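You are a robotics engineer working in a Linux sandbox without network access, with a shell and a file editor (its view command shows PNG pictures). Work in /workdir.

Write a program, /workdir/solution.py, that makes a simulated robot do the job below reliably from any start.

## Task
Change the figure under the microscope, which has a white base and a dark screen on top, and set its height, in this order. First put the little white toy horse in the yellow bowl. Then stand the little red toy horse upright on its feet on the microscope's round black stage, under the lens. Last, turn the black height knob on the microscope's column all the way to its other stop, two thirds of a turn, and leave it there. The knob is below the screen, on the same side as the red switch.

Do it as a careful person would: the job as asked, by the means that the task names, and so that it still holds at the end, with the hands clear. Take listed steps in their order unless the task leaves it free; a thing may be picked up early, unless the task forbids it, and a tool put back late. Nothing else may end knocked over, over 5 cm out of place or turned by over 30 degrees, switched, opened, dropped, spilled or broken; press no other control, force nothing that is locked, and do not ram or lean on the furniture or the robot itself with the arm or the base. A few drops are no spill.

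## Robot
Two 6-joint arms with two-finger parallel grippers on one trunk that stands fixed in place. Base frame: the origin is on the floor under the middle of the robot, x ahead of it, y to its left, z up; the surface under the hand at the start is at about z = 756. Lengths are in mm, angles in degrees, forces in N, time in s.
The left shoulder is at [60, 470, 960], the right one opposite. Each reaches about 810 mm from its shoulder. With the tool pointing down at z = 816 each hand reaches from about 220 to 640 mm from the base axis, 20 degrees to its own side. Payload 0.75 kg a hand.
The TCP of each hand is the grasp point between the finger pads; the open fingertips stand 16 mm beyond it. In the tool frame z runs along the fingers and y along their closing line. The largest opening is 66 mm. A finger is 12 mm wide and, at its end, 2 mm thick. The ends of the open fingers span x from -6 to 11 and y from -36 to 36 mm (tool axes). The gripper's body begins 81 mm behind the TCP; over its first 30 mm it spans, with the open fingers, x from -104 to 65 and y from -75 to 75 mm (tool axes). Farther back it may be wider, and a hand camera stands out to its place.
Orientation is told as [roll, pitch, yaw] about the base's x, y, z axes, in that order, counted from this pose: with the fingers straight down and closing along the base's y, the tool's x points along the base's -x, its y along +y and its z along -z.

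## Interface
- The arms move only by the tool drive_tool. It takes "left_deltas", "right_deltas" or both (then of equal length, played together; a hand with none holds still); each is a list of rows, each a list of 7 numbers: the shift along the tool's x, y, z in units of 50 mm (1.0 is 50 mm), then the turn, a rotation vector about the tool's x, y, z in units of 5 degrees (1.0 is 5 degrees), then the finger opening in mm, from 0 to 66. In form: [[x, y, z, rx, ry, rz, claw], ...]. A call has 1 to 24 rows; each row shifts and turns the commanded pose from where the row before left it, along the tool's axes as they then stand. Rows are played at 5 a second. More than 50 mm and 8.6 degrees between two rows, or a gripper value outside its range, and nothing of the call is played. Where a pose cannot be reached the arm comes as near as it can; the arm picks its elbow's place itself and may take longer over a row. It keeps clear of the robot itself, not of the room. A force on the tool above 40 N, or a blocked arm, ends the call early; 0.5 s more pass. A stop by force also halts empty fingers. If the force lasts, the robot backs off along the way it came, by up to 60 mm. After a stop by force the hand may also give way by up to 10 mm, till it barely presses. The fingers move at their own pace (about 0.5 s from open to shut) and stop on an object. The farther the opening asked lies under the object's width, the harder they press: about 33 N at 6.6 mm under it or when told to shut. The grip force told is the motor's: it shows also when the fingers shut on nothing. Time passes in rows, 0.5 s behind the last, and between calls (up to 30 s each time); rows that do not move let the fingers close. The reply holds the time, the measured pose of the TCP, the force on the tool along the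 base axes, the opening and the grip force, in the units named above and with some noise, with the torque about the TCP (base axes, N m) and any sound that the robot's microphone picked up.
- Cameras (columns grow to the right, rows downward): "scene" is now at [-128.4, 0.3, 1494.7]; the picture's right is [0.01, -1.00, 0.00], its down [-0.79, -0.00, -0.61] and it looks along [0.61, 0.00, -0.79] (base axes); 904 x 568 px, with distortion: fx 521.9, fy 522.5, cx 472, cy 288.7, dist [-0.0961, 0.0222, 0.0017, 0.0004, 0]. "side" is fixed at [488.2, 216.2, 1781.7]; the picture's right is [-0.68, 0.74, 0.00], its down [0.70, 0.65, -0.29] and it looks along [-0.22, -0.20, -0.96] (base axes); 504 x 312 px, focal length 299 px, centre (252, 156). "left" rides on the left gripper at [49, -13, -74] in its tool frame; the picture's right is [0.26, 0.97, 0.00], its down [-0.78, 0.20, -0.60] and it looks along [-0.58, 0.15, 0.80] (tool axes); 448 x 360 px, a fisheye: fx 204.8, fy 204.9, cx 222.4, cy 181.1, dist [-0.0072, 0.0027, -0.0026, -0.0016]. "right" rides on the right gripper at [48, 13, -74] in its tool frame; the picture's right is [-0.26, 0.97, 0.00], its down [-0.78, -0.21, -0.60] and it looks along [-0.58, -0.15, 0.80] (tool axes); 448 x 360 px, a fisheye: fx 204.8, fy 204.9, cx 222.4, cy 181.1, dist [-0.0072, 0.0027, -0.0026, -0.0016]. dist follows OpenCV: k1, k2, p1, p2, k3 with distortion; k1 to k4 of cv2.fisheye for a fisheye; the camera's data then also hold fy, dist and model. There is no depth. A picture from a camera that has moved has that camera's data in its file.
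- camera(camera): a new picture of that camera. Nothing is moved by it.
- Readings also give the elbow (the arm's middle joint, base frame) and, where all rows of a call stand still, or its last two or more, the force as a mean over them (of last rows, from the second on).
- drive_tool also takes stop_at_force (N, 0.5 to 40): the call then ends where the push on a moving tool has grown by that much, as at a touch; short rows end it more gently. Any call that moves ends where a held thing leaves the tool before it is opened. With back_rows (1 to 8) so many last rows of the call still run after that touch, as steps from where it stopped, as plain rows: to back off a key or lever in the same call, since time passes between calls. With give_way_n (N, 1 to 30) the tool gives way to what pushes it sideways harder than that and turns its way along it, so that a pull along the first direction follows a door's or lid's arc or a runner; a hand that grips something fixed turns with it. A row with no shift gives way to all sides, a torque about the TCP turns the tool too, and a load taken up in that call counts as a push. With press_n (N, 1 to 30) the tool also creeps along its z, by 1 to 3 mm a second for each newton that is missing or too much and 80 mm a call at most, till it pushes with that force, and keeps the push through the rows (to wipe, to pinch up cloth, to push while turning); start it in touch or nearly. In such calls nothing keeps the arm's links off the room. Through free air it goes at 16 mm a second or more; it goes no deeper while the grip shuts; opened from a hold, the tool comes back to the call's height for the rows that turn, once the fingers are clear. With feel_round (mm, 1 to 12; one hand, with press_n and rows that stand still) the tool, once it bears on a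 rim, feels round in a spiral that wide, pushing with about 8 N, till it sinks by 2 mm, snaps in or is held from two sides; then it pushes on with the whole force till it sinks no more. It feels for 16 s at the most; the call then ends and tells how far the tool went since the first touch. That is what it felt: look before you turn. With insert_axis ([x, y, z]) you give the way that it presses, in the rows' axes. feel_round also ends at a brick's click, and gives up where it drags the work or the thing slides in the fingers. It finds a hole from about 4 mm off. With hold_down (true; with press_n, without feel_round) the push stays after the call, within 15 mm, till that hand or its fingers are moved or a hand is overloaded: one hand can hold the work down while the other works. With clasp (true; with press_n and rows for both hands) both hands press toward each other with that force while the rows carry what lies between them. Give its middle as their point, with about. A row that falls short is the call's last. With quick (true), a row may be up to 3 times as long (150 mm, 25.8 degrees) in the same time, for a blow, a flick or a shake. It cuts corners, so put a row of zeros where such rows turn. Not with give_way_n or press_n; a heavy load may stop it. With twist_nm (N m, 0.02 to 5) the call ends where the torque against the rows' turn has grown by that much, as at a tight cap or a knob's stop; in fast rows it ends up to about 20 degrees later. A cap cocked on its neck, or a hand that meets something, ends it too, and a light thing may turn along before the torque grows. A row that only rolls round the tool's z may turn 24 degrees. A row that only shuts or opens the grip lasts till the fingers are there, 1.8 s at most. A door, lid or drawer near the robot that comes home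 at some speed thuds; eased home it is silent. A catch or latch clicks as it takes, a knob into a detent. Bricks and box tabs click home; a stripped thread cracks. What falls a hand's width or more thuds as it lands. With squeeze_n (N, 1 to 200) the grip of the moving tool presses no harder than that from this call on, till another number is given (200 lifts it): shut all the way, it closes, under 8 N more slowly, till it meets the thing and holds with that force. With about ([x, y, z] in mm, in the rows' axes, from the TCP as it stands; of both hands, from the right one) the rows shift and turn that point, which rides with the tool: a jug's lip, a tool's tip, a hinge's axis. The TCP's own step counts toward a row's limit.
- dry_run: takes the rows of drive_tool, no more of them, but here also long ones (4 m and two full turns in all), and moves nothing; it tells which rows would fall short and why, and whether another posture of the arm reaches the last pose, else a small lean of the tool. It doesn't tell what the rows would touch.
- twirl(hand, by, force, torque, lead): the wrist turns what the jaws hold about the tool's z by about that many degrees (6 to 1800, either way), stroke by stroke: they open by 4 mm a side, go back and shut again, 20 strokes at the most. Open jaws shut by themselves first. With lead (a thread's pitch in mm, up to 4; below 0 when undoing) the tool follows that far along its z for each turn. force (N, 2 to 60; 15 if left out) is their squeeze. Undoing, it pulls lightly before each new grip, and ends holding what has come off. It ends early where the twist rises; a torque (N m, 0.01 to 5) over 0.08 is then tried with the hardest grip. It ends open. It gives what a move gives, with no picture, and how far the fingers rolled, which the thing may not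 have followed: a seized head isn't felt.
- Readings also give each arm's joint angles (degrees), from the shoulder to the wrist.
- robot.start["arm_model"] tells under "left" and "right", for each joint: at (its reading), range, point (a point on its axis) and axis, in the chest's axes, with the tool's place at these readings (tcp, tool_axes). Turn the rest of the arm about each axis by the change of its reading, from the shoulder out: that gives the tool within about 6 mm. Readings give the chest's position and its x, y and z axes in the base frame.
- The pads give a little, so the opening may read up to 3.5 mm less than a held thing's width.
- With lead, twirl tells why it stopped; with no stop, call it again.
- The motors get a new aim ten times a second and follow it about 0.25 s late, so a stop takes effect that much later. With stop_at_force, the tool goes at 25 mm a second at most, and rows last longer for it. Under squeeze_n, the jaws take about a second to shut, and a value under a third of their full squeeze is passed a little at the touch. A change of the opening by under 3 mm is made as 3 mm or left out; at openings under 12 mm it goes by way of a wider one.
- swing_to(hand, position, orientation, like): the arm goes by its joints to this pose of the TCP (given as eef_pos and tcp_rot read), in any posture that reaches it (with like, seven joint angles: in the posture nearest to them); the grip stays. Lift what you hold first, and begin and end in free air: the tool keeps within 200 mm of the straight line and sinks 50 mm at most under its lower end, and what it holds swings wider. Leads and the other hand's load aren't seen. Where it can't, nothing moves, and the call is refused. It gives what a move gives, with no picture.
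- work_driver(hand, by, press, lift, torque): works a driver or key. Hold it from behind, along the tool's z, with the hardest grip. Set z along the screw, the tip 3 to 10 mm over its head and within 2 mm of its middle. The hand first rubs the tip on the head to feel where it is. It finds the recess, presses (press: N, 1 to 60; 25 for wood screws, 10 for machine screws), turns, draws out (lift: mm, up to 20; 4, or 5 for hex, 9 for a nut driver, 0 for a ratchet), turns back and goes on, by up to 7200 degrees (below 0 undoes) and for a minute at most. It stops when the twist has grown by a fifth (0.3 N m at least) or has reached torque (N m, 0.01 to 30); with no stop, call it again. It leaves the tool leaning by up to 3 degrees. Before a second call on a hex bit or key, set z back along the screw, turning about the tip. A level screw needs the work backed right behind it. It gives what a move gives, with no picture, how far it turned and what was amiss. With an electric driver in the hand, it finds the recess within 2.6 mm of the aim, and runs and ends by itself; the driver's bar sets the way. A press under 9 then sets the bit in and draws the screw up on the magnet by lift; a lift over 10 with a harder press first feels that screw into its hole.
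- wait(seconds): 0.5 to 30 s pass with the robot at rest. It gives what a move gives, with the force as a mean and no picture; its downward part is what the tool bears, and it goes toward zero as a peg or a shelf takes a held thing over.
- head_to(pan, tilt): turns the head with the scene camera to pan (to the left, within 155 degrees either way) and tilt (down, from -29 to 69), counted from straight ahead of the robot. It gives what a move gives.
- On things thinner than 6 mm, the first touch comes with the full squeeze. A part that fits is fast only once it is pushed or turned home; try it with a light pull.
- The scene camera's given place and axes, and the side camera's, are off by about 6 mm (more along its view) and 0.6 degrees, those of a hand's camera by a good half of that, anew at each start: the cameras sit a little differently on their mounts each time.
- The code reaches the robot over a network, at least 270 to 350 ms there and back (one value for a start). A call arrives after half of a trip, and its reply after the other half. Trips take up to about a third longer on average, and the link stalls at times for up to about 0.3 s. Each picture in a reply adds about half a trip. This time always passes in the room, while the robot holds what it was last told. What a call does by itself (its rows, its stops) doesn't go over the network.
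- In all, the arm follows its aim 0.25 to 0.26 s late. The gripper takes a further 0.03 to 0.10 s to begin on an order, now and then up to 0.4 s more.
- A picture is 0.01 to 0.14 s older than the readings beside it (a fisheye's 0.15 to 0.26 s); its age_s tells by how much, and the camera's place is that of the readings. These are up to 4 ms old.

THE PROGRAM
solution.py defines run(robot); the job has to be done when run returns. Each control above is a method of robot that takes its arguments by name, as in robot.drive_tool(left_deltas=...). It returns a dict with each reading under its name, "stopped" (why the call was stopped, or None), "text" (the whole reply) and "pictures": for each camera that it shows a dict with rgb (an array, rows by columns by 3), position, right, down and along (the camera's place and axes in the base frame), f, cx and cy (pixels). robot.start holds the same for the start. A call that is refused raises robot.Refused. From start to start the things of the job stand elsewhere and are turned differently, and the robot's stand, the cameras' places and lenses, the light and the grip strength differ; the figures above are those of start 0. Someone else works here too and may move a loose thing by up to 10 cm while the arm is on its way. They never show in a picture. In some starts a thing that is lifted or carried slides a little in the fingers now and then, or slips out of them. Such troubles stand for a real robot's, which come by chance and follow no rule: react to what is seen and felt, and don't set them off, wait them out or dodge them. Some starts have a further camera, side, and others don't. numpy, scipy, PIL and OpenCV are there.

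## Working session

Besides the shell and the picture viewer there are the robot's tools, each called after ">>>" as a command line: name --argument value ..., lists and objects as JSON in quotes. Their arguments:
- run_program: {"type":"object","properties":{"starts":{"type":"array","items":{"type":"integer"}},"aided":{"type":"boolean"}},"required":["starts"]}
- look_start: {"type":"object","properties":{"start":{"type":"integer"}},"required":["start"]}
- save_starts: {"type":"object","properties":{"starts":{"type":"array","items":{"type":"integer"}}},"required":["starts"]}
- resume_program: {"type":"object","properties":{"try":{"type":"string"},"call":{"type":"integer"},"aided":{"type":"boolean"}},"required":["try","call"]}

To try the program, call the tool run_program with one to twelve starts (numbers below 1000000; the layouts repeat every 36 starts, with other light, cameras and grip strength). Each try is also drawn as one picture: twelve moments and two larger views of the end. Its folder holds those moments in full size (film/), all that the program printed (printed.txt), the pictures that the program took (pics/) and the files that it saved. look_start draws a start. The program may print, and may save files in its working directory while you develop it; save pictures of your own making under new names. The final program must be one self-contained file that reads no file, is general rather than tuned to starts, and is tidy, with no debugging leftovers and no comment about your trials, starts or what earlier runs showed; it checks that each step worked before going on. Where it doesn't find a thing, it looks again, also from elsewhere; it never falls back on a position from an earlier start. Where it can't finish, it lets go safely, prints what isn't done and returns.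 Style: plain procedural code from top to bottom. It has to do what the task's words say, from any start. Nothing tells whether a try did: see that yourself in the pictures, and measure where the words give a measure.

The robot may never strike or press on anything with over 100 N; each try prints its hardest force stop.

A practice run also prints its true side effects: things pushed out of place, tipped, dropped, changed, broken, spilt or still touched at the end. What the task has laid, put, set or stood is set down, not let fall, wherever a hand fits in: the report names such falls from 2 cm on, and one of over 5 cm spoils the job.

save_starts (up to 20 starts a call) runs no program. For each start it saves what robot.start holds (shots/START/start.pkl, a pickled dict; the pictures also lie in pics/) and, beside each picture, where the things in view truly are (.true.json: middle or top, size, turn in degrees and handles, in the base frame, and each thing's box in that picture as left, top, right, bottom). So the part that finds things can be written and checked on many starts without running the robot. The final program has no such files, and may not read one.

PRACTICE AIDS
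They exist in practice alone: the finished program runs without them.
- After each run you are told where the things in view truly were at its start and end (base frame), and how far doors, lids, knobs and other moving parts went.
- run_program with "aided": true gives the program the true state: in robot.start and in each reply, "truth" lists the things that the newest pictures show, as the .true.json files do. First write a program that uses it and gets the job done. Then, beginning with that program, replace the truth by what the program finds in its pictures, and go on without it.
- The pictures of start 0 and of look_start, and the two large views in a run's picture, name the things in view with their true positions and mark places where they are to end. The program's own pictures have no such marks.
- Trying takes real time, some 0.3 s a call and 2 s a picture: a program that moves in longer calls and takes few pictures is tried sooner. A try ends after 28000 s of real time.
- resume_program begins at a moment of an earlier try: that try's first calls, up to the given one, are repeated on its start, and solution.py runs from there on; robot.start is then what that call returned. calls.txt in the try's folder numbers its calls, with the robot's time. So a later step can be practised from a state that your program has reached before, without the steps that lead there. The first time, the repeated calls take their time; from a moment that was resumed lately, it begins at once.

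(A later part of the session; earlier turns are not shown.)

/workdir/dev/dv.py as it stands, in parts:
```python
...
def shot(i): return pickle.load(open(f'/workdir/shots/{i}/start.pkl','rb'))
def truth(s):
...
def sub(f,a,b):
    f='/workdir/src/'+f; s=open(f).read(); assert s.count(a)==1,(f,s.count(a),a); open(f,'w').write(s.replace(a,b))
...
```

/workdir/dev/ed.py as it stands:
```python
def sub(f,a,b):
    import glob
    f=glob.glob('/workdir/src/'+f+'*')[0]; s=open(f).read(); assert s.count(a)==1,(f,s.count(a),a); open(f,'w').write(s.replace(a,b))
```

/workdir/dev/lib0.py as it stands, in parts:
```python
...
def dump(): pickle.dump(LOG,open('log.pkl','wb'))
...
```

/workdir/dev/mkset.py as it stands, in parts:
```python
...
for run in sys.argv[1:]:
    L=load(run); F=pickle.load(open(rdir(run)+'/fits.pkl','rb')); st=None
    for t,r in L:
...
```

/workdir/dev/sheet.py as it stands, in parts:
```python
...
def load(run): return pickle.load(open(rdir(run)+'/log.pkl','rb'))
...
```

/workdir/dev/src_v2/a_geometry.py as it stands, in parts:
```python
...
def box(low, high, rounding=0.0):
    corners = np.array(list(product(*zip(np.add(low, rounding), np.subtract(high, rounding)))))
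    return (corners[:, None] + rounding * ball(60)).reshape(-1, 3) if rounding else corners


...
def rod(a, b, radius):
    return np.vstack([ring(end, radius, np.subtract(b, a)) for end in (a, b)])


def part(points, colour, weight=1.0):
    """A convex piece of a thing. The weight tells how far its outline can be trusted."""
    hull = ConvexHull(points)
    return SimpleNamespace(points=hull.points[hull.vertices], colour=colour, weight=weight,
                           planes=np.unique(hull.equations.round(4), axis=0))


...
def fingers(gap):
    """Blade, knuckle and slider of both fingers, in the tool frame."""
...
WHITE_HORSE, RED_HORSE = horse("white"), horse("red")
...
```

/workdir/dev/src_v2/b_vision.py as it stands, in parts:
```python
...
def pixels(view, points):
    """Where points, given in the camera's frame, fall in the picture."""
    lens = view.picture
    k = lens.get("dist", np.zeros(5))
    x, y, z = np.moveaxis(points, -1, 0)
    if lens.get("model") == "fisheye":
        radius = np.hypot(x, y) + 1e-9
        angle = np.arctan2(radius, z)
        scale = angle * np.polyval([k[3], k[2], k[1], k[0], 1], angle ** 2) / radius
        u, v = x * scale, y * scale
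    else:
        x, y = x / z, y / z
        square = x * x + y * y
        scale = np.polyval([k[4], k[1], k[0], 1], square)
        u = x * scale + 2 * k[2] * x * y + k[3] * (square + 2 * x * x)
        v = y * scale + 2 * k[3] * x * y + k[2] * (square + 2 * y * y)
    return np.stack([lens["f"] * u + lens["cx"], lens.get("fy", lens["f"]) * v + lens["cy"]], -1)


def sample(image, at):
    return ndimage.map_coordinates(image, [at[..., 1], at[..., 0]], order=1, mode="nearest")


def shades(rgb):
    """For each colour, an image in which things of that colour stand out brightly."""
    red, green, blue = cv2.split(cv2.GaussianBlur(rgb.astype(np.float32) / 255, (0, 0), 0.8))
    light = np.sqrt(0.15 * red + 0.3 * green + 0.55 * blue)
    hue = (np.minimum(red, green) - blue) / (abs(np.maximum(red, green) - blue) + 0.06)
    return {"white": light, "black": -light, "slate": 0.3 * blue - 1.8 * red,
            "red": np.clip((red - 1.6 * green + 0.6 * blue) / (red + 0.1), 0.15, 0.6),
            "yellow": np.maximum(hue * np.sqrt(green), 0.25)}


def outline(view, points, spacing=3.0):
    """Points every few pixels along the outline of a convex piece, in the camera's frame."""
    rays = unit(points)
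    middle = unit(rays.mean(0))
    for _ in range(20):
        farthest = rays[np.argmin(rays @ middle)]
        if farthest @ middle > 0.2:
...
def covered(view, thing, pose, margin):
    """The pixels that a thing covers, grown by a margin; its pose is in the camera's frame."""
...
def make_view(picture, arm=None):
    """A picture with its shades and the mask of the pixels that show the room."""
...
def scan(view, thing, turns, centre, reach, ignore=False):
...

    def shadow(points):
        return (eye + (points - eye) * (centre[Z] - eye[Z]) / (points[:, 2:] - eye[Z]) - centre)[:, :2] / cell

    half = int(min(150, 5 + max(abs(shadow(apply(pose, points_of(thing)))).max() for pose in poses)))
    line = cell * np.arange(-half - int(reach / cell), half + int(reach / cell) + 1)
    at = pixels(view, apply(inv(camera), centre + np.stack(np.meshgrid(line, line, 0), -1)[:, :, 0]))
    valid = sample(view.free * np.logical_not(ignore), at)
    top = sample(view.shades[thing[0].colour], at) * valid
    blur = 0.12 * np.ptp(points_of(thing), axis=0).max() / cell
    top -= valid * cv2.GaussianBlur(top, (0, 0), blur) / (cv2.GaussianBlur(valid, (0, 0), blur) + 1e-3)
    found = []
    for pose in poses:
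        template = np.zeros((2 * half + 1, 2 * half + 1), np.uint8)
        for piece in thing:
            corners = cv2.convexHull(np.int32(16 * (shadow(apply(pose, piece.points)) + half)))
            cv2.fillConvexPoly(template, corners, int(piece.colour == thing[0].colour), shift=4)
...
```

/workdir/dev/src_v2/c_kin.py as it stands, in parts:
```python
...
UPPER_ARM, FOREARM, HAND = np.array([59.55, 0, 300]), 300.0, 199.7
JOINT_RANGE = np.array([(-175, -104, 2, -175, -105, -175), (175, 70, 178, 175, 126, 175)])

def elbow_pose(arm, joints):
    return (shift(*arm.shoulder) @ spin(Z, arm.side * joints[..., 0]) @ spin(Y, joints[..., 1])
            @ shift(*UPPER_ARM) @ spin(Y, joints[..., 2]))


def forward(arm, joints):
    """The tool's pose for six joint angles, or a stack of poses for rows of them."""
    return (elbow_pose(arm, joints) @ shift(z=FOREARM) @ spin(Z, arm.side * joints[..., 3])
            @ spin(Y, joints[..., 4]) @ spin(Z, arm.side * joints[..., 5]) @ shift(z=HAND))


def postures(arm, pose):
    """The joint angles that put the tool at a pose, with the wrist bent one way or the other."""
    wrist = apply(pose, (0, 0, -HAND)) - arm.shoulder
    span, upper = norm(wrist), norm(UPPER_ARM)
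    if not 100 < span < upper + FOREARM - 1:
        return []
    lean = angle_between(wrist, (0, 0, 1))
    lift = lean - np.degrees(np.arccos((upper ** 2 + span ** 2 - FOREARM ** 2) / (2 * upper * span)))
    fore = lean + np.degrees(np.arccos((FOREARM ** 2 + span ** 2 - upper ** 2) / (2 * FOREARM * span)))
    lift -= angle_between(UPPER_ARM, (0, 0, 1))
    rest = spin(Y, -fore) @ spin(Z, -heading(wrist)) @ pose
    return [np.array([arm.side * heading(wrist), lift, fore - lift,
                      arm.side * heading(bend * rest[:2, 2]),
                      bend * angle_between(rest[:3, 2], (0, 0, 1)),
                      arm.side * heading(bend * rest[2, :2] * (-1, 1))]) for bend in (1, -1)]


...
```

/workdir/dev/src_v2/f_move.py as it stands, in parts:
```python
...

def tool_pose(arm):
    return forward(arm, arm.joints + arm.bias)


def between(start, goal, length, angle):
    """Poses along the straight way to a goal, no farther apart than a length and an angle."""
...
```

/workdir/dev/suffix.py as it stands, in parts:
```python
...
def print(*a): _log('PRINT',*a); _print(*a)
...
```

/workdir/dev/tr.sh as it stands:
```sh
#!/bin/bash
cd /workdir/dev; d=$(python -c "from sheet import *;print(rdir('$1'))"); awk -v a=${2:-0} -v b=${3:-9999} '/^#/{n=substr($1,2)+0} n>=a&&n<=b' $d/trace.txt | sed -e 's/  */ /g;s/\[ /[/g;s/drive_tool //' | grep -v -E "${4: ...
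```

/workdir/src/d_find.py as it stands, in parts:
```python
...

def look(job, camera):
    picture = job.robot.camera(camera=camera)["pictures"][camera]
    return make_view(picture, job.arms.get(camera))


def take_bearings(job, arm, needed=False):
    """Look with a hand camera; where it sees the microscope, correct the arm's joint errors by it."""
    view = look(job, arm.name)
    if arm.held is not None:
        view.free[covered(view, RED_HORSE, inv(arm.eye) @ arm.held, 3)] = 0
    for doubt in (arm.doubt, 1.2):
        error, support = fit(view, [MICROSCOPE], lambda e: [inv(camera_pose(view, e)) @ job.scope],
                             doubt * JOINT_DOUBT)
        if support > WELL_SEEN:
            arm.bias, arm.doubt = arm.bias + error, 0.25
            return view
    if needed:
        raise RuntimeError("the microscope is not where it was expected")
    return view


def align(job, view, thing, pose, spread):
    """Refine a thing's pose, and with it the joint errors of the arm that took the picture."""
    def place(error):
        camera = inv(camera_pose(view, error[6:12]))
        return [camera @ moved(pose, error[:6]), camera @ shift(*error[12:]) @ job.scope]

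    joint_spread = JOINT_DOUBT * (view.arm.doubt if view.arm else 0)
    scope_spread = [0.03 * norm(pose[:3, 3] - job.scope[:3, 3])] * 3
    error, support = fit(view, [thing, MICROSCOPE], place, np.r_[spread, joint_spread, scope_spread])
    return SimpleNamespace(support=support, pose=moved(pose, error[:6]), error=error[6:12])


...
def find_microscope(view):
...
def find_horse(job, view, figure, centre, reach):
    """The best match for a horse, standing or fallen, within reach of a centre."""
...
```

```bash
cd /workdir/dev; ./tr.sh 19_25 5 7 | grep -v RED | head -20; ./tr.sh 19_25 24 30 'miss|RED'; ./tr.sh 19_10823 22 26 'miss|RED'; python multi.py "19_25:25 19_10823:23"
```

```text
#6 camera scene survey
 fit find_microscope<survey MICROSCOPE 85 [0.3 0.2 -2.4 -0. -0. 0.8]
 BEST [495.2 -340.2 778.6] yaw -118 tilt 0 0.89
 fit align<find_bowl BOWL 100 [-0.3 0.7 0. 0. 0. 0. 0. 0. 0. 0. 0. 0. ]
#7 camera scene locate_horse<put_white_in_bowl
 fit align<best_match WHITE_HORSE 89 [0.2 -0.8 0. 0. 0. 1.2 0. 0. 0. 0. 0. 0. ]
 fit align<best_match WHITE_HORSE 75 [0.2 -0.7 0. 0. 0. 0.4 0. 0. 0. 0. 0. 0. ]
 fit align<best_match WHITE_HORSE 92 [0.5 -0.7 0. 0.2 0.5 0.3 0. 0. 0. 0. 0. 0. ]
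 fit align<best_match WHITE_HORSE 76 [0.5 -0.9 0. 0.6 0.5 -0.5 0. 0. 0. 0. 0. 0. ]
 fit align<best_match WHITE_HORSE 78 [0.4 1.2 0. -1. 0.5 6.7 0. 0. 0. 0. 0. 0. ]
 fit align<best_match WHITE_HORSE 67 [0.5 1.1 0. -1.2 0.4 6.4 0. 0. 0. 0. 0. 0. ]
 fit align<best_match WHITE_HORSE 75 [0.2 -0.7 0. 0. 0. 0.4 0. 0. 0. 0. 0. 0. ]
 fit align<best_match WHITE_HORSE 89 [0.2 -0.8 0. 0. 0. 1.2 0. 0. 0. 0. 0. 0. ]
 fit align<best_match WHITE_HORSE 76 [0.5 -0.9 0. 0.6 0.5 -0.5 0. 0. 0. 0. 0. 0. ]
 fit align<best_match WHITE_HORSE 92 [0.5 -0.7 0. 0.2 0.5 0.3 0. 0. 0. 0. 0. 0. ]
 fit align<best_match WHITE_HORSE 67 [0.5 1.1 0. -1.2 0.4 6.4 0. 0. 0. 0. 0. 0. ]
 fit align<best_match WHITE_HORSE 78 [0.4 1.2 0. -1. 0.5 6.7 0. 0. 0. 0. 0. 0. ]
 BEST [448.7 -18.4 794.6] yaw 91 tilt 0 0.89
 choose az -20 dip 35 way [0. 0. 0.] q [68. 32. 96. 101. -38. -71.] room [55.5] 1.9 s
 route room [130 151 175 168 143 125 118 123 99 83 74 68 61 56 55] zmax 1093.0 3.8 s
#24 glide<withdraw<pick_up<put_white_i 12 t 76.8 [393.7, 36.4, 824.5] q [47 34 114 -28 -30 16] F [-1 2 -1] Mz -0.03 gap 15.8 10.0 
#25 camera scene put_white_in_bowl
 fit align<find_bowl BOWL 55 [-0.8 0.5 0. 0. 0. 0. 0. 0. 0. 0. 0. 0. ]
PRINT put_white_in_bowl: the hand cannot get to the bowl
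#27 camera scene survey<recover
 fit find_microscope<survey MICROSCOPE 83 [0.1 0.1 -2.2 -0. 0. 0.9]
 BEST [495.1 -340.2 778.6] yaw -119 tilt 0 0.89
 fit align<find_bowl BOWL 55 [-0.8 0.7 0. 0. 0. 0. 0. 0. 0. 0. 0. 0. ]
#28 camera scene put_white_in_bowl
 fit align<find_bowl BOWL 55 [-1. 0.4 0. 0. 0. 0. 0. 0. 0. 0. 0. 0. ]
PRINT put_white_in_bowl: the hand cannot get to the bowl
#30 camera scene survey<recover
 fit find_microscope<survey MICROSCOPE 84 [0.2 0.1 -2.4 -0. 0. 1. ]
 BEST [495.2 -340. 778.6] yaw -117 tilt 0 0.83
 fit align<find_bowl BOWL 55 [-0.7 0.7 0. 0. 0. 0. 0. 0. 0. 0. 0. 0. ]
#22 glide<withdraw<pick_up<put_white_i 12 t 72.6 [402.0, 33.8, 828.6] q [47 34 112 -26 -30 16] F [5 -5 -1] Mz 0.07 gap 15.7 10.2 
#23 camera scene put_white_in_bowl
 fit align<find_bowl BOWL 76 [-1.2 1.2 0. 0. 0. 0. 0. 0. 0. 0. 0. 0. ]
PRINT put_white_in_bowl: the hand cannot get to the bowl
#25 camera scene survey<recover
 fit find_microscope<survey MICROSCOPE 87 [-2.7 1.5 0.4 0.3 0. 0.5]
 BEST [456.7 -295.5 778.6] yaw -117 tilt 0 0.84
 fit align<find_bowl BOWL 70 [-0.9 1.4 0. 0. 0. 0. 0. 0. 0. 0. 0. 0. ]
#26 camera scene put_white_in_bowl
 fit align<find_bowl BOWL 70 [-0.9 1.3 0. 0. 0. 0. 0. 0. 0. 0. 0. 0. ]
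PRINT put_white_in_bowl: the hand cannot get to the bowl
```

View /workdir/pics/m.png

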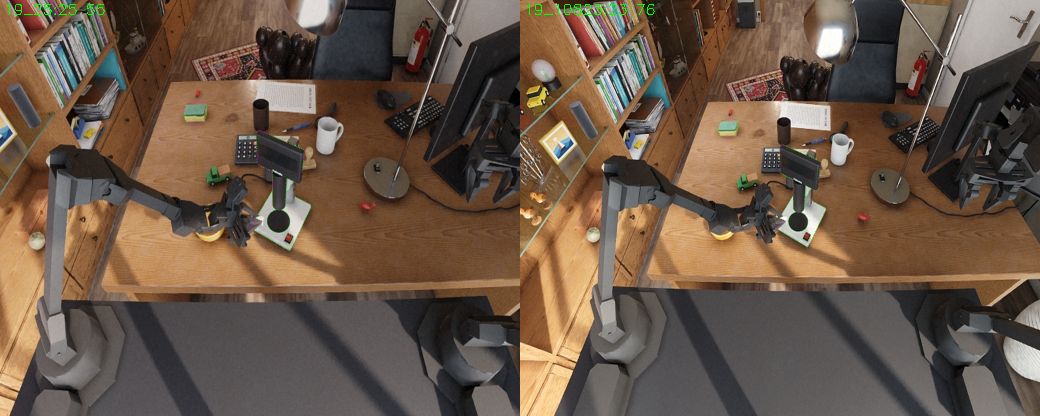

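```bash
cd /workdir/dev; for r in 18_20 19_24 19_3621 19_7222 19_14400 19_18001 19_21602 19_25203 19_28804 19_32405 19_36006; do echo -n "$r: "; ./tr.sh $r | grep -E 'BEST|HELD' | sed -e 's/ in tool/ T/;s/\.[0-9]* / /g;s/\.[0-9]*\]/]/g;s/yaw/y/;s/tilt/t/;s/BEST/B/;s/HELD \[[^]]*\]/H/' | tr -d '\n'; echo; done
```

```text
18_20:  B [444 -250 778] y -48 t 0 0.73 B [440 -69 794] y 84 t 0 0.89 B [440 -69 794] y 91 t 0 0.84 B [440 -70 794] y 90 t 0 0.85 H y 66 t 30 T [6 -0 6]  H y 66 t 29 T [6 -0 6]  B [444 -249 778] y -48 t 0 0.73 B [448 -248 778] y -49 t 0 0.92 B [445 -250 778] y -49 t 0 0.86 H y -41 t 0 T [4 -0 7]  H y -11 t 7 T [5 -0 7]  H y -11 t 10 T [5 -0 8 ]  H y -12 t 12 T [5 -0 8]  H y -13 t 12 T [5 -0 8]  B [442 -77 794] y -13 t 0 0.78 B [431 -76 794] y 178 t 0 0.65
19_24:  B [533 -149 778] y 73 t 0 0.85 B [499 35 794] y 89 t 0 0.97 B [498 36 794] y 89 t 0 0.97 B [499 35 794] y 91 t 0 0.81 H y 109 t 23 T [5 -0 7]  H y 112 t 24 T [5 -0 6 ]  B [533 -149 778] y 73 t 0 0.85 B [531 -146 778] y 73 t 0 0.89 B [531 -145 778] y 74 t 0 0.84 H y 74 t 1 T [5 0 6]  H y 4 t 5 T [6 0 5 ]  H y 4 t 4 T [5 0 5]  H y 3 t 4 T [5 0 6]  H y 3 t 2 T [5 0 5]  B [503 31 794] y 3 t 0 0.84 B [501 32 794] y 9 t 0 0.67
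19_3621:  B [408 -317 778] y -128 t 0 0.91 B [440 -22 794] y 90 t 0 0.92 B [441 -22 794] y 92 t 0 1.0 B [443 -22 794] y 90 t 0 0.89 H y 130 t 22 T [4 -0 6 ]  H y 129 t 21 T [5 -0 4]  B [408 -317 778] y -128 t 0 0.91 B [407 -314 778] y -133 t 0 0.95 B [409 -313 778] y -133 t 0 0.89 H y -134 t 1 T [6 -0 5]  H y -165 t 8 T [6 -0 5]  H y -165 t 6 T [7 -0 5]  H y -166 t 7 T [6 -0 5]  H y -167 t 9 T [6 -0 4]  B [434 -28 794] y -166 t 0 0.87 B [434 -29 794] y -162 t 0 0.7
19_7222:  B [407 -219 778] y -63 t 0 0.75 B [482 -11 794] y 89 t 0 0.91 B [484 -12 794] y 92 t 0 0.87 B [484 -12 794] y 91 t 0 0.86 H y 66 t 26 T [4 -0 7]  H y 68 t 26 T [4 -0 6]  B [408 -219 778] y -63 t 0 0.71 B [411 -226 778] y -65 t 0 0.96 B [410 -223 778] y -65 t 0 0.9 H y -66 t 1 T [4 -0 7]  H y -165 t 4 T [4 -0 8]  H y -166 t 6 T [5 -0 7 ]  H y -166 t 4 T [5 -0 7]  H y -166 t 4 T [5 -0 7]  B [478 -18 794] y -164 t 0 0.9 B [477 -18 794] y -174 t 0 0.71
19_14400:  B [345 -273 778] y 11 t 0 0.71 B [489 -26 794] y 90 t 0 0.91 B [489 -26 794] y 87 t 0 0.9 B [489 -26 794] y 91 t 0 0.7 H y 96 t 28 T [6 -0 6]  H y 96 t 27 T [5 -0 7 ]  B [345 -273 778] y 12 t 0 0.73 B [343 -274 778] y 11 t 0 0.91 B [341 -270 778] y 9 t 0 0.9 H y 12 t 0 T [2 -0 6]  H y -69 t 4 T [3 -0 5]  H y -70 t 4 T [2 -0 5]  H y -73 t 5 T [2 -0 6 ]  H y -73 t 4 T [2 -0 5]  B [490 -36 794] y -66 t 0 0.83 B [488 -36 794] y -75 t 0 0.8
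19_18001:  B [472 -229 778] y -64 t 0 0.83 B [448 -60 794] y 90 t 0 0.95 B [448 -60 794] y 91 t 0 0.9 B [449 -61 794] y 91 t 0 0.81 H y 54 t 23 T [3 -0 8]  H y 53 t 25 T [3 -0 8]  B [472 -229 778] y -65 t 0 0.85 B [476 -227 778] y -60 t 0 0.95 B [475 -224 778] y -65 t 0 0.94 H y -77 t 3 T [5 0 5]  H y 171 t 3 T [7 0 3]  H y 171 t 7 T [8 -0 2]  H y 171 t 7 T [7 -0 1]  H y 170 t 4 T [7 -0 2]  B [442 -63 794] y 168 t 0 0.88 B [453 -68 794] y -16 t 0 0.79
19_21602:  B [413 -298 778] y 58 t 0 0.8 B [510 -18 794] y 90 t 0 0.94 B [510 -18 794] y 91 t 0 0.97 B [510 -19 794] y 92 t 0 0.88 H y 80 t 25 T [5 -0 7]  H y 82 t 24 T [6 -0 7]  B [413 -298 778] y 58 t 0 0.82 B [409 -296 778] y 55 t 0 0.9 B [410 -294 778] y 55 t 0 0.9 H y 61 t 4 T [5 0 7]  H y 9 t 8 T [5 -0 8]  H y 9 t 10 T [6 -0 7]  H y 10 t 10 T [6 -0 8]  H y 10 t 10 T [6 -0 7]  B [514 -21 794] y 10 t 0 0.75 B [505 -20 794] y -177 t 0 0.75
19_25203:  B [371 -275 778] y 150 t 0 0.72 B [484 -29 794] y 79 t 0 0.94 B [485 -29 794] y 90 t 0 0.95 B [484 -29 794] y 90 t 0 0.83 H y 80 t 28 T [5 -0 6]  H y 84 t 27 T [6 -0 6]  B [371 -275 778] y 149 t 0 0.78 B [372 -273 778] y 150 t 0 0.94 B [374 -275 778] y 151 t 0 0.91 H y 149 t 1 T [5 -0 6]  H y -172 t 7 T [4 -0 7]  H y -173 t 7 T [5 -0 7]  H y -174 t 6 T [5 -0 7]  H y -173 t 6 T [5 -0 6]  B [478 -35 794] y -174 t 0 0.9 B [477 -32 794] y -176 t 0 0.7
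19_28804:  B [432 -378 778] y 30 t 0 0.88 B [400 -14 794] y 90 t 0 0.93 B [400 -26 794] y -88 t 0 0.79 B [400 -15 794] y 91 t 0 0.84 H y 69 t 26 T [5 -0 7]  H y 68 t 27 T [5 -1 6]  B [432 -378 778] y 30 t 0 0.85 B [423 -385 778] y 28 t 0 0.85 B [423 -386 778] y 27 t 0 0.89 H y 26 t 1 T [4 -0 5]  H y -3 t 4 T [4 0 5]  H y -3 t 5 T [4 0 5]  H y -4 t 5 T [4 0 5]  H y -3 t 4 T [5 0 5]  B [403 -20 794] y -2 t 0 0.87 B [401 -21 797] y -172 t 78 0.82
19_32405:  B [319 -207 778] y -112 t 0 0.75 B [446 -24 794] y 92 t 0 0.97 B [446 -24 794] y 92 t 0 0.85 B [446 -25 794] y 91 t 0 0.75 H y 65 t 25 T [6 -0 7]  H y 66 t 26 T [6 -0 7]  B [319 -207 778] y -117 t 0 0.76 B [320 -204 778] y -120 t 0 0.91 B [319 -202 778] y -119 t 0 0.93 H y -110 t 1 T [6 -0 5]  H y -180 t 14 T [8 -0 4]  H y 180 t 14 T [10 -0 3]  H y 179 t 15 T [10 -0 3]  H y 179 t 15 T [9 -0 3]  B [444 -29 794] y 180 t 0 0.87 B [456 -31 794] y 2 t 0 0.73
19_36006:  B [424 -270 778] y -151 t 0 0.73 B [465 -25 794] y 92 t 0 0.89 B [465 -25 794] y 92 t 0 0.91 B [465 -25 794] y 91 t 0 0.8 H y 109 t 27 T [4 -0 7]  H y 112 t 27 T [5 -0 8 ]  B [423 -269 778] y -157 t 0 0.7 B [423 -269 778] y -148 t 0 0.93 B [419 -269 778] y -153 t 0 0.96 H y -149 t 2 T [5 -0 5]  H y -166 t 3 T [5 -0 5]  H y -167 t 4 T [4 -0 5]  H y -168 t 3 T [5 -0 6]  H y -168 t 4 T [5 -0 6]  B [458 -31 794] y -169 t 0 0.89 B [457 -33 794] y -175 t 0 0.71
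```

```bash
cd /workdir/dev; cat sheet.py | head -30; cat > u14.py <<'E'
from dv import *
import dv,os,collections
from multiprocessing import Pool
def one(d):
    run=os.path.basename(d).replace('start','').lstrip('0'); out=[]
    L=load(run); P={c['n']:(k,c) for t,r in L[1:] for k,c in r.get('pictures',{}).items()}; F=pickle.load(open(d+'/fits.pkl','rb'))
    G=collections.defaultdict(list)
    for f in F:
        if f['who'].startswith('align'): G[f['n'],f['names'][0]].append(f)
    for (n,name),fs in G.items():
        f=max(fs,key=lambda f:f['support'][0]); k,c=P[n]; v=make_view(c); v.free=np.unpackbits(f['free'])[:v.free.size].reshape(v.free.shape)
        m=covered(v,getattr(dv,name)[:1],f['poses'][0],0)&(v.free>0)
        if not m.any(): continue
        rgb=cv2.GaussianBlur(c['rgb'].astype(np.float32)/255,(0,0),.8); r,g,b=cv2.split(rgb)
        warm=(r-b)/(r+.1)
        val={'RED_HORSE':v.shades['red'],'BOWL':v.shades['yellow'],'WHITE_HORSE':warm}[name]
        out.append((name,k=='scene',float(np.median(val[m])),float(np.median(v.shades['white'][m])),f['support'][0],run,n))
    return out
ds=[d for d in glob.glob('/workdir/runs/01[6-9]*')]
R=sum(Pool(8).map(one,ds),[]); pickle.dump(R,open('col.pkl','wb'))
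np.set_printoptions(precision=2)
for name in('RED_HORSE','BOWL','WHITE_HORSE'):
    for sc in(True,False):
        x=sorted([r for r in R if r[0]==name and r[1]==sc],key=lambda r:r[2]*(-1 if name[0]=='W' else 1))
        print(name,sc,len(x),np.percentile([r[2] for r in x],[0,2,10,50,90,98,100]),'light',np.percentile([r[3] for r in x],[0,5,50,100]),'sup',np.percentile([r[4] for r in x],[0,5,25,50]),[(r[5],r[6],round(r[2],2)) for r in x[:4]])
E
nproc; python u14.py
```

```text
import pickle,cv2,numpy as np,sys,glob
def rdir(run):
    a=str(run).split('_'); return sorted(glob.glob(f'/workdir/runs/{int(a[0]):03d}_'+(f'start{a[1]}' if len(a)>1 else '*')))[0]
def load(run): return pickle.load(open(rdir(run)+'/log.pkl','rb'))
def pics(run): return [(t,k,c) for t,r in load(run) for k,c in r.get('pictures',{}).items() if t!='start']
def sheet(ims,cols=4,size=None,out='/workdir/pics/m.png',labels=None):
    size=size or ims[0].shape[1::-1]
    ims=[cv2.resize(np.ascontiguousarray(a),size,interpolation=cv2.INTER_CUBIC if a.shape[1]<size[0] else cv2.INTER_AREA) for a in ims]
    if labels:
        for a,l in zip(ims,labels): cv2.putText(a,str(l),(3,14),0,.5,(0,255,0),1)
    while len(ims)%cols: ims.append(np.zeros_like(ims[0]))
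    cv2.imwrite(out,np.vstack([np.hstack(ims[i:i+cols]) for i in range(0,len(ims),cols)])[...,::-1])
if __name__=='__main__':
    P=pics(sys.argv[1]); idx=eval(sys.argv[2]) if len(sys.argv)>2 else range(len(P))
    sheet([P[i][2]['rgb'][::-1,::-1] if P[i][1] in('left','right') else P[i][2]['rgb'] for i in idx],size=(448,360),labels=[f'{i} {P[i][0]}' for i in idx])
2
RED_HORSE True 87 [0.45 0.46 0.5  0.52 0.56 0.57 0.58] light [0.42 0.45 0.51 0.66] sup [0.66 0.7  0.73 0.81] [('19_32405', 40, 0.45), ('19_32405', 6, 0.46), ('19_24', 95, 0.46), ('18_20', 108, 0.47)]
RED_HORSE False 128 [0.29 0.35 0.41 0.53 0.58 0.59 0.6 ] light [0.21 0.34 0.48 0.68] sup [0.62 0.73 0.83 0.89] [('16_16', 76, 0.29), ('16_16', 78, 0.3), ('16_16', 55, 0.34), ('16_16', 52, 0.35)]
BOWL True 98 [0.25 0.25 0.25 0.53 0.61 0.67 0.71] light [0.55 0.62 0.77 0.89] sup [0.27 0.44 0.63 0.95] [('19_21602', 30, 0.25), ('19_25203', 25, 0.25), ('16_12', 23, 0.25), ('19_14400', 24, 0.25)]
BOWL False 44 [0.35 0.38 0.41 0.47 0.51 0.57 0.58] light [0.58 0.58 0.64 0.71] sup [0.73 0.91 0.96 0.99] [('18_20', 35, 0.35), ('18_20', 33, 0.39), ('16_16', 33, 0.39), ('16_14', 33, 0.4)]
WHITE_HORSE True 30 [-0.06 -0.05 -0.04 -0.01  0.    0.01  0.01] light [0.83 0.87 0.92 0.98] sup [0.84 0.89 0.9  0.92] [('17_739', 7, 0.01), ('19_25', 7, 0.01), ('19_21602', 7, 0.0), ('19_32405', 7, 0.0)]
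WHITE_HORSE False 118 [-0.12 -0.1  -0.07 -0.01  0.04  0.06  0.1 ] light [0.64 0.68 0.86 1.  ] sup [0.41 0.52 0.66 0.81] [('16_17', 18, 0.1), ('16_17', 23, 0.09), ('19_21602', 25, 0.07), ('16_17', 15, 0.06)]
```

```bash
cd /workdir/dev; cat > e3.py <<'E'
from ed import sub
# --- vision
sub('b',"""        x, y = x / z, y / z
        square = x * x + y * y
""","""        x, y = x / np.maximum(z, 1), y / np.maximum(z, 1)
        square = np.minimum(x * x + y * y, 2)
""")
sub('b',"""    return {"white": light, "black": -light, "slate": 0.3 * blue - 1.8 * red,
            "red": np.clip((red - 1.6 * green + 0.6 * blue) / (red + 0.1), 0.15, 0.6),
            "yellow": np.maximum(hue * np.sqrt(green), 0.25)}
""","""    return {"white": light, "black": -light, "slate": 0.3 * blue - 1.8 * red,
            "red": np.clip((red - 1.6 * green + 0.6 * blue) / (red + 0.1), 0.15, 0.6),
            "yellow": np.maximum(hue * np.sqrt(green), 0.25), "wood": (red - blue) / (red + 0.1)}


def tint(view, colour):
    \"\"\"An image that is above zero where the picture has a colour.\"\"\"
    if colour == "white":
        return np.minimum(view.shades["white"] - 0.45, 0.3 - view.shades["wood"])
    return view.shades[colour] - (0.25 if colour == "red" else 0.32)
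""")
sub('b',"top = sample(view.shades[thing[0].colour], at) * valid","top = sample(tint(view, thing[0].colour), at) * valid")
sub('d',"""def look(job, camera):
    picture = job.robot.camera(camera=camera)["pictures"][camera]
    return make_view(picture, job.arms.get(camera))
""","""def look(job, camera):
    \"\"\"A new view; in the head camera's, what the arms hide is masked.\"\"\"
    view = make_view(job.robot.camera(camera=camera)["pictures"][camera], job.arms.get(camera))
    for arm in [] if view.arm else job.arms.values():
        view.free[covered(view, HAND_BULK + fingers(arm.gap), inv(view.pose) @ tool_pose(arm), 4)] = 0
        view.free[covered(view, FOREARM_BULK, inv(view.pose) @ elbow_pose(arm, arm.joints), 4)] = 0
    return view
""")
sub('c',"""JOINT_RANGE =""","""FOREARM_BULK = [part(rod((0, 0, -40), (0, 0, FOREARM + 30), 35), "slate")]
HAND_BULK = [part(box((-30, -75, -108), (30, 75, -81)), "slate"),
             part(box((-104, -25, -140), (65, 25, -81)), "slate")]
JOINT_RANGE =""")
sub('f',"""def tool_pose(arm):
    return forward(arm, arm.joints + arm.bias)


""","")
sub('c',"""def postures(arm, pose):""","""def tool_pose(arm):
    return forward(arm, arm.joints + arm.bias)


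def postures(arm, pose):""")
sub('d',"""    return SimpleNamespace(support=support, pose""","""    inside = covered(view, thing[:1], place(error)[0], 0) & (view.free > 0)
    if (tint(view, thing[0].colour)[inside] > 0).sum() <= 0.4 * inside.sum():
        support = 0.0
    return SimpleNamespace(support=support, pose""")
E
python e3.py; cat > u15.py <<'E'
from dv import *
from multiprocessing import Pool
def one(i):
    s=shot(i); tr=truth(i); v=make_view(s['pictures']['scene']); sc=find_microscope(v)
    if sc is None: return f'{i} none'
    job=SimpleNamespace(scope=sc); m=find_horse(job,v,WHITE_HORSE,sc[:3,3],250)
    return f"{i} {(sc-tr['scope'])[:2,3].round()} w {m.support:.2f} {(m.pose-sc)[:2,3].round()}"
import os
print(' | '.join(Pool(2).map(one,sorted(int(x) for x in os.listdir('/workdir/shots')))))
E
python u15.py
```

```text
0 [-2.  1.] w 0.35 [ 80. 162.] | 1 [3. 9.] w 0.95 [11. -2.] | 2 [ 0. -8.] w 0.47 [ 117. -149.] | 3 [-1.  2.] w 0.46 [62. 93.] | 4 [14.  7.] w 0.00 [-112.  220.] | 5 [ 3. -5.] w 0.41 [138. 204.] | 6 [14. 10.] w 0.48 [ 148. -134.] | 7 [2. 2.] w 0.35 [ 43. 227.] | 8 [-12.   3.] w 0.24 [ 148. -130.] | 9 [-7. -7.] w 0.50 [-29. 226.] | 10 [-2.  2.] w 0.92 [-0. -0.] | 11 [ 2. -0.] w 0.00 [-120.  259.] | 12 [ 3. -6.] w 0.42 [88. 91.] | 13 [-10.  -8.] w 0.42 [  83. -165.] | 14 [-14.   4.] w 0.34 [90. 97.] | 15 [-9.  1.] w 0.33 [ 133. -171.] | 16 [-1. -8.] w 0.51 [169. 112.] | 17 [-16.  -4.] w 0.19 [ 145. -217.] | 18 [-16.  -0.] w 0.30 [ 139. -103.] | 19 [1. 6.] w 0.40 [ 127. -128.] | 20 [-1.  1.] w 0.62 [-26. 240.] | 21 [11.  0.] w 0.62 [ 28. 186.] | 22 [-9.  2.] w 0.39 [ 153. -222.] | 23 [3. 3.] w 0.15 [ 139. -125.] | 24 [9. 8.] w 0.41 [107. 181.] | 25 [6. 3.] w 0.34 [149.  76.]
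```

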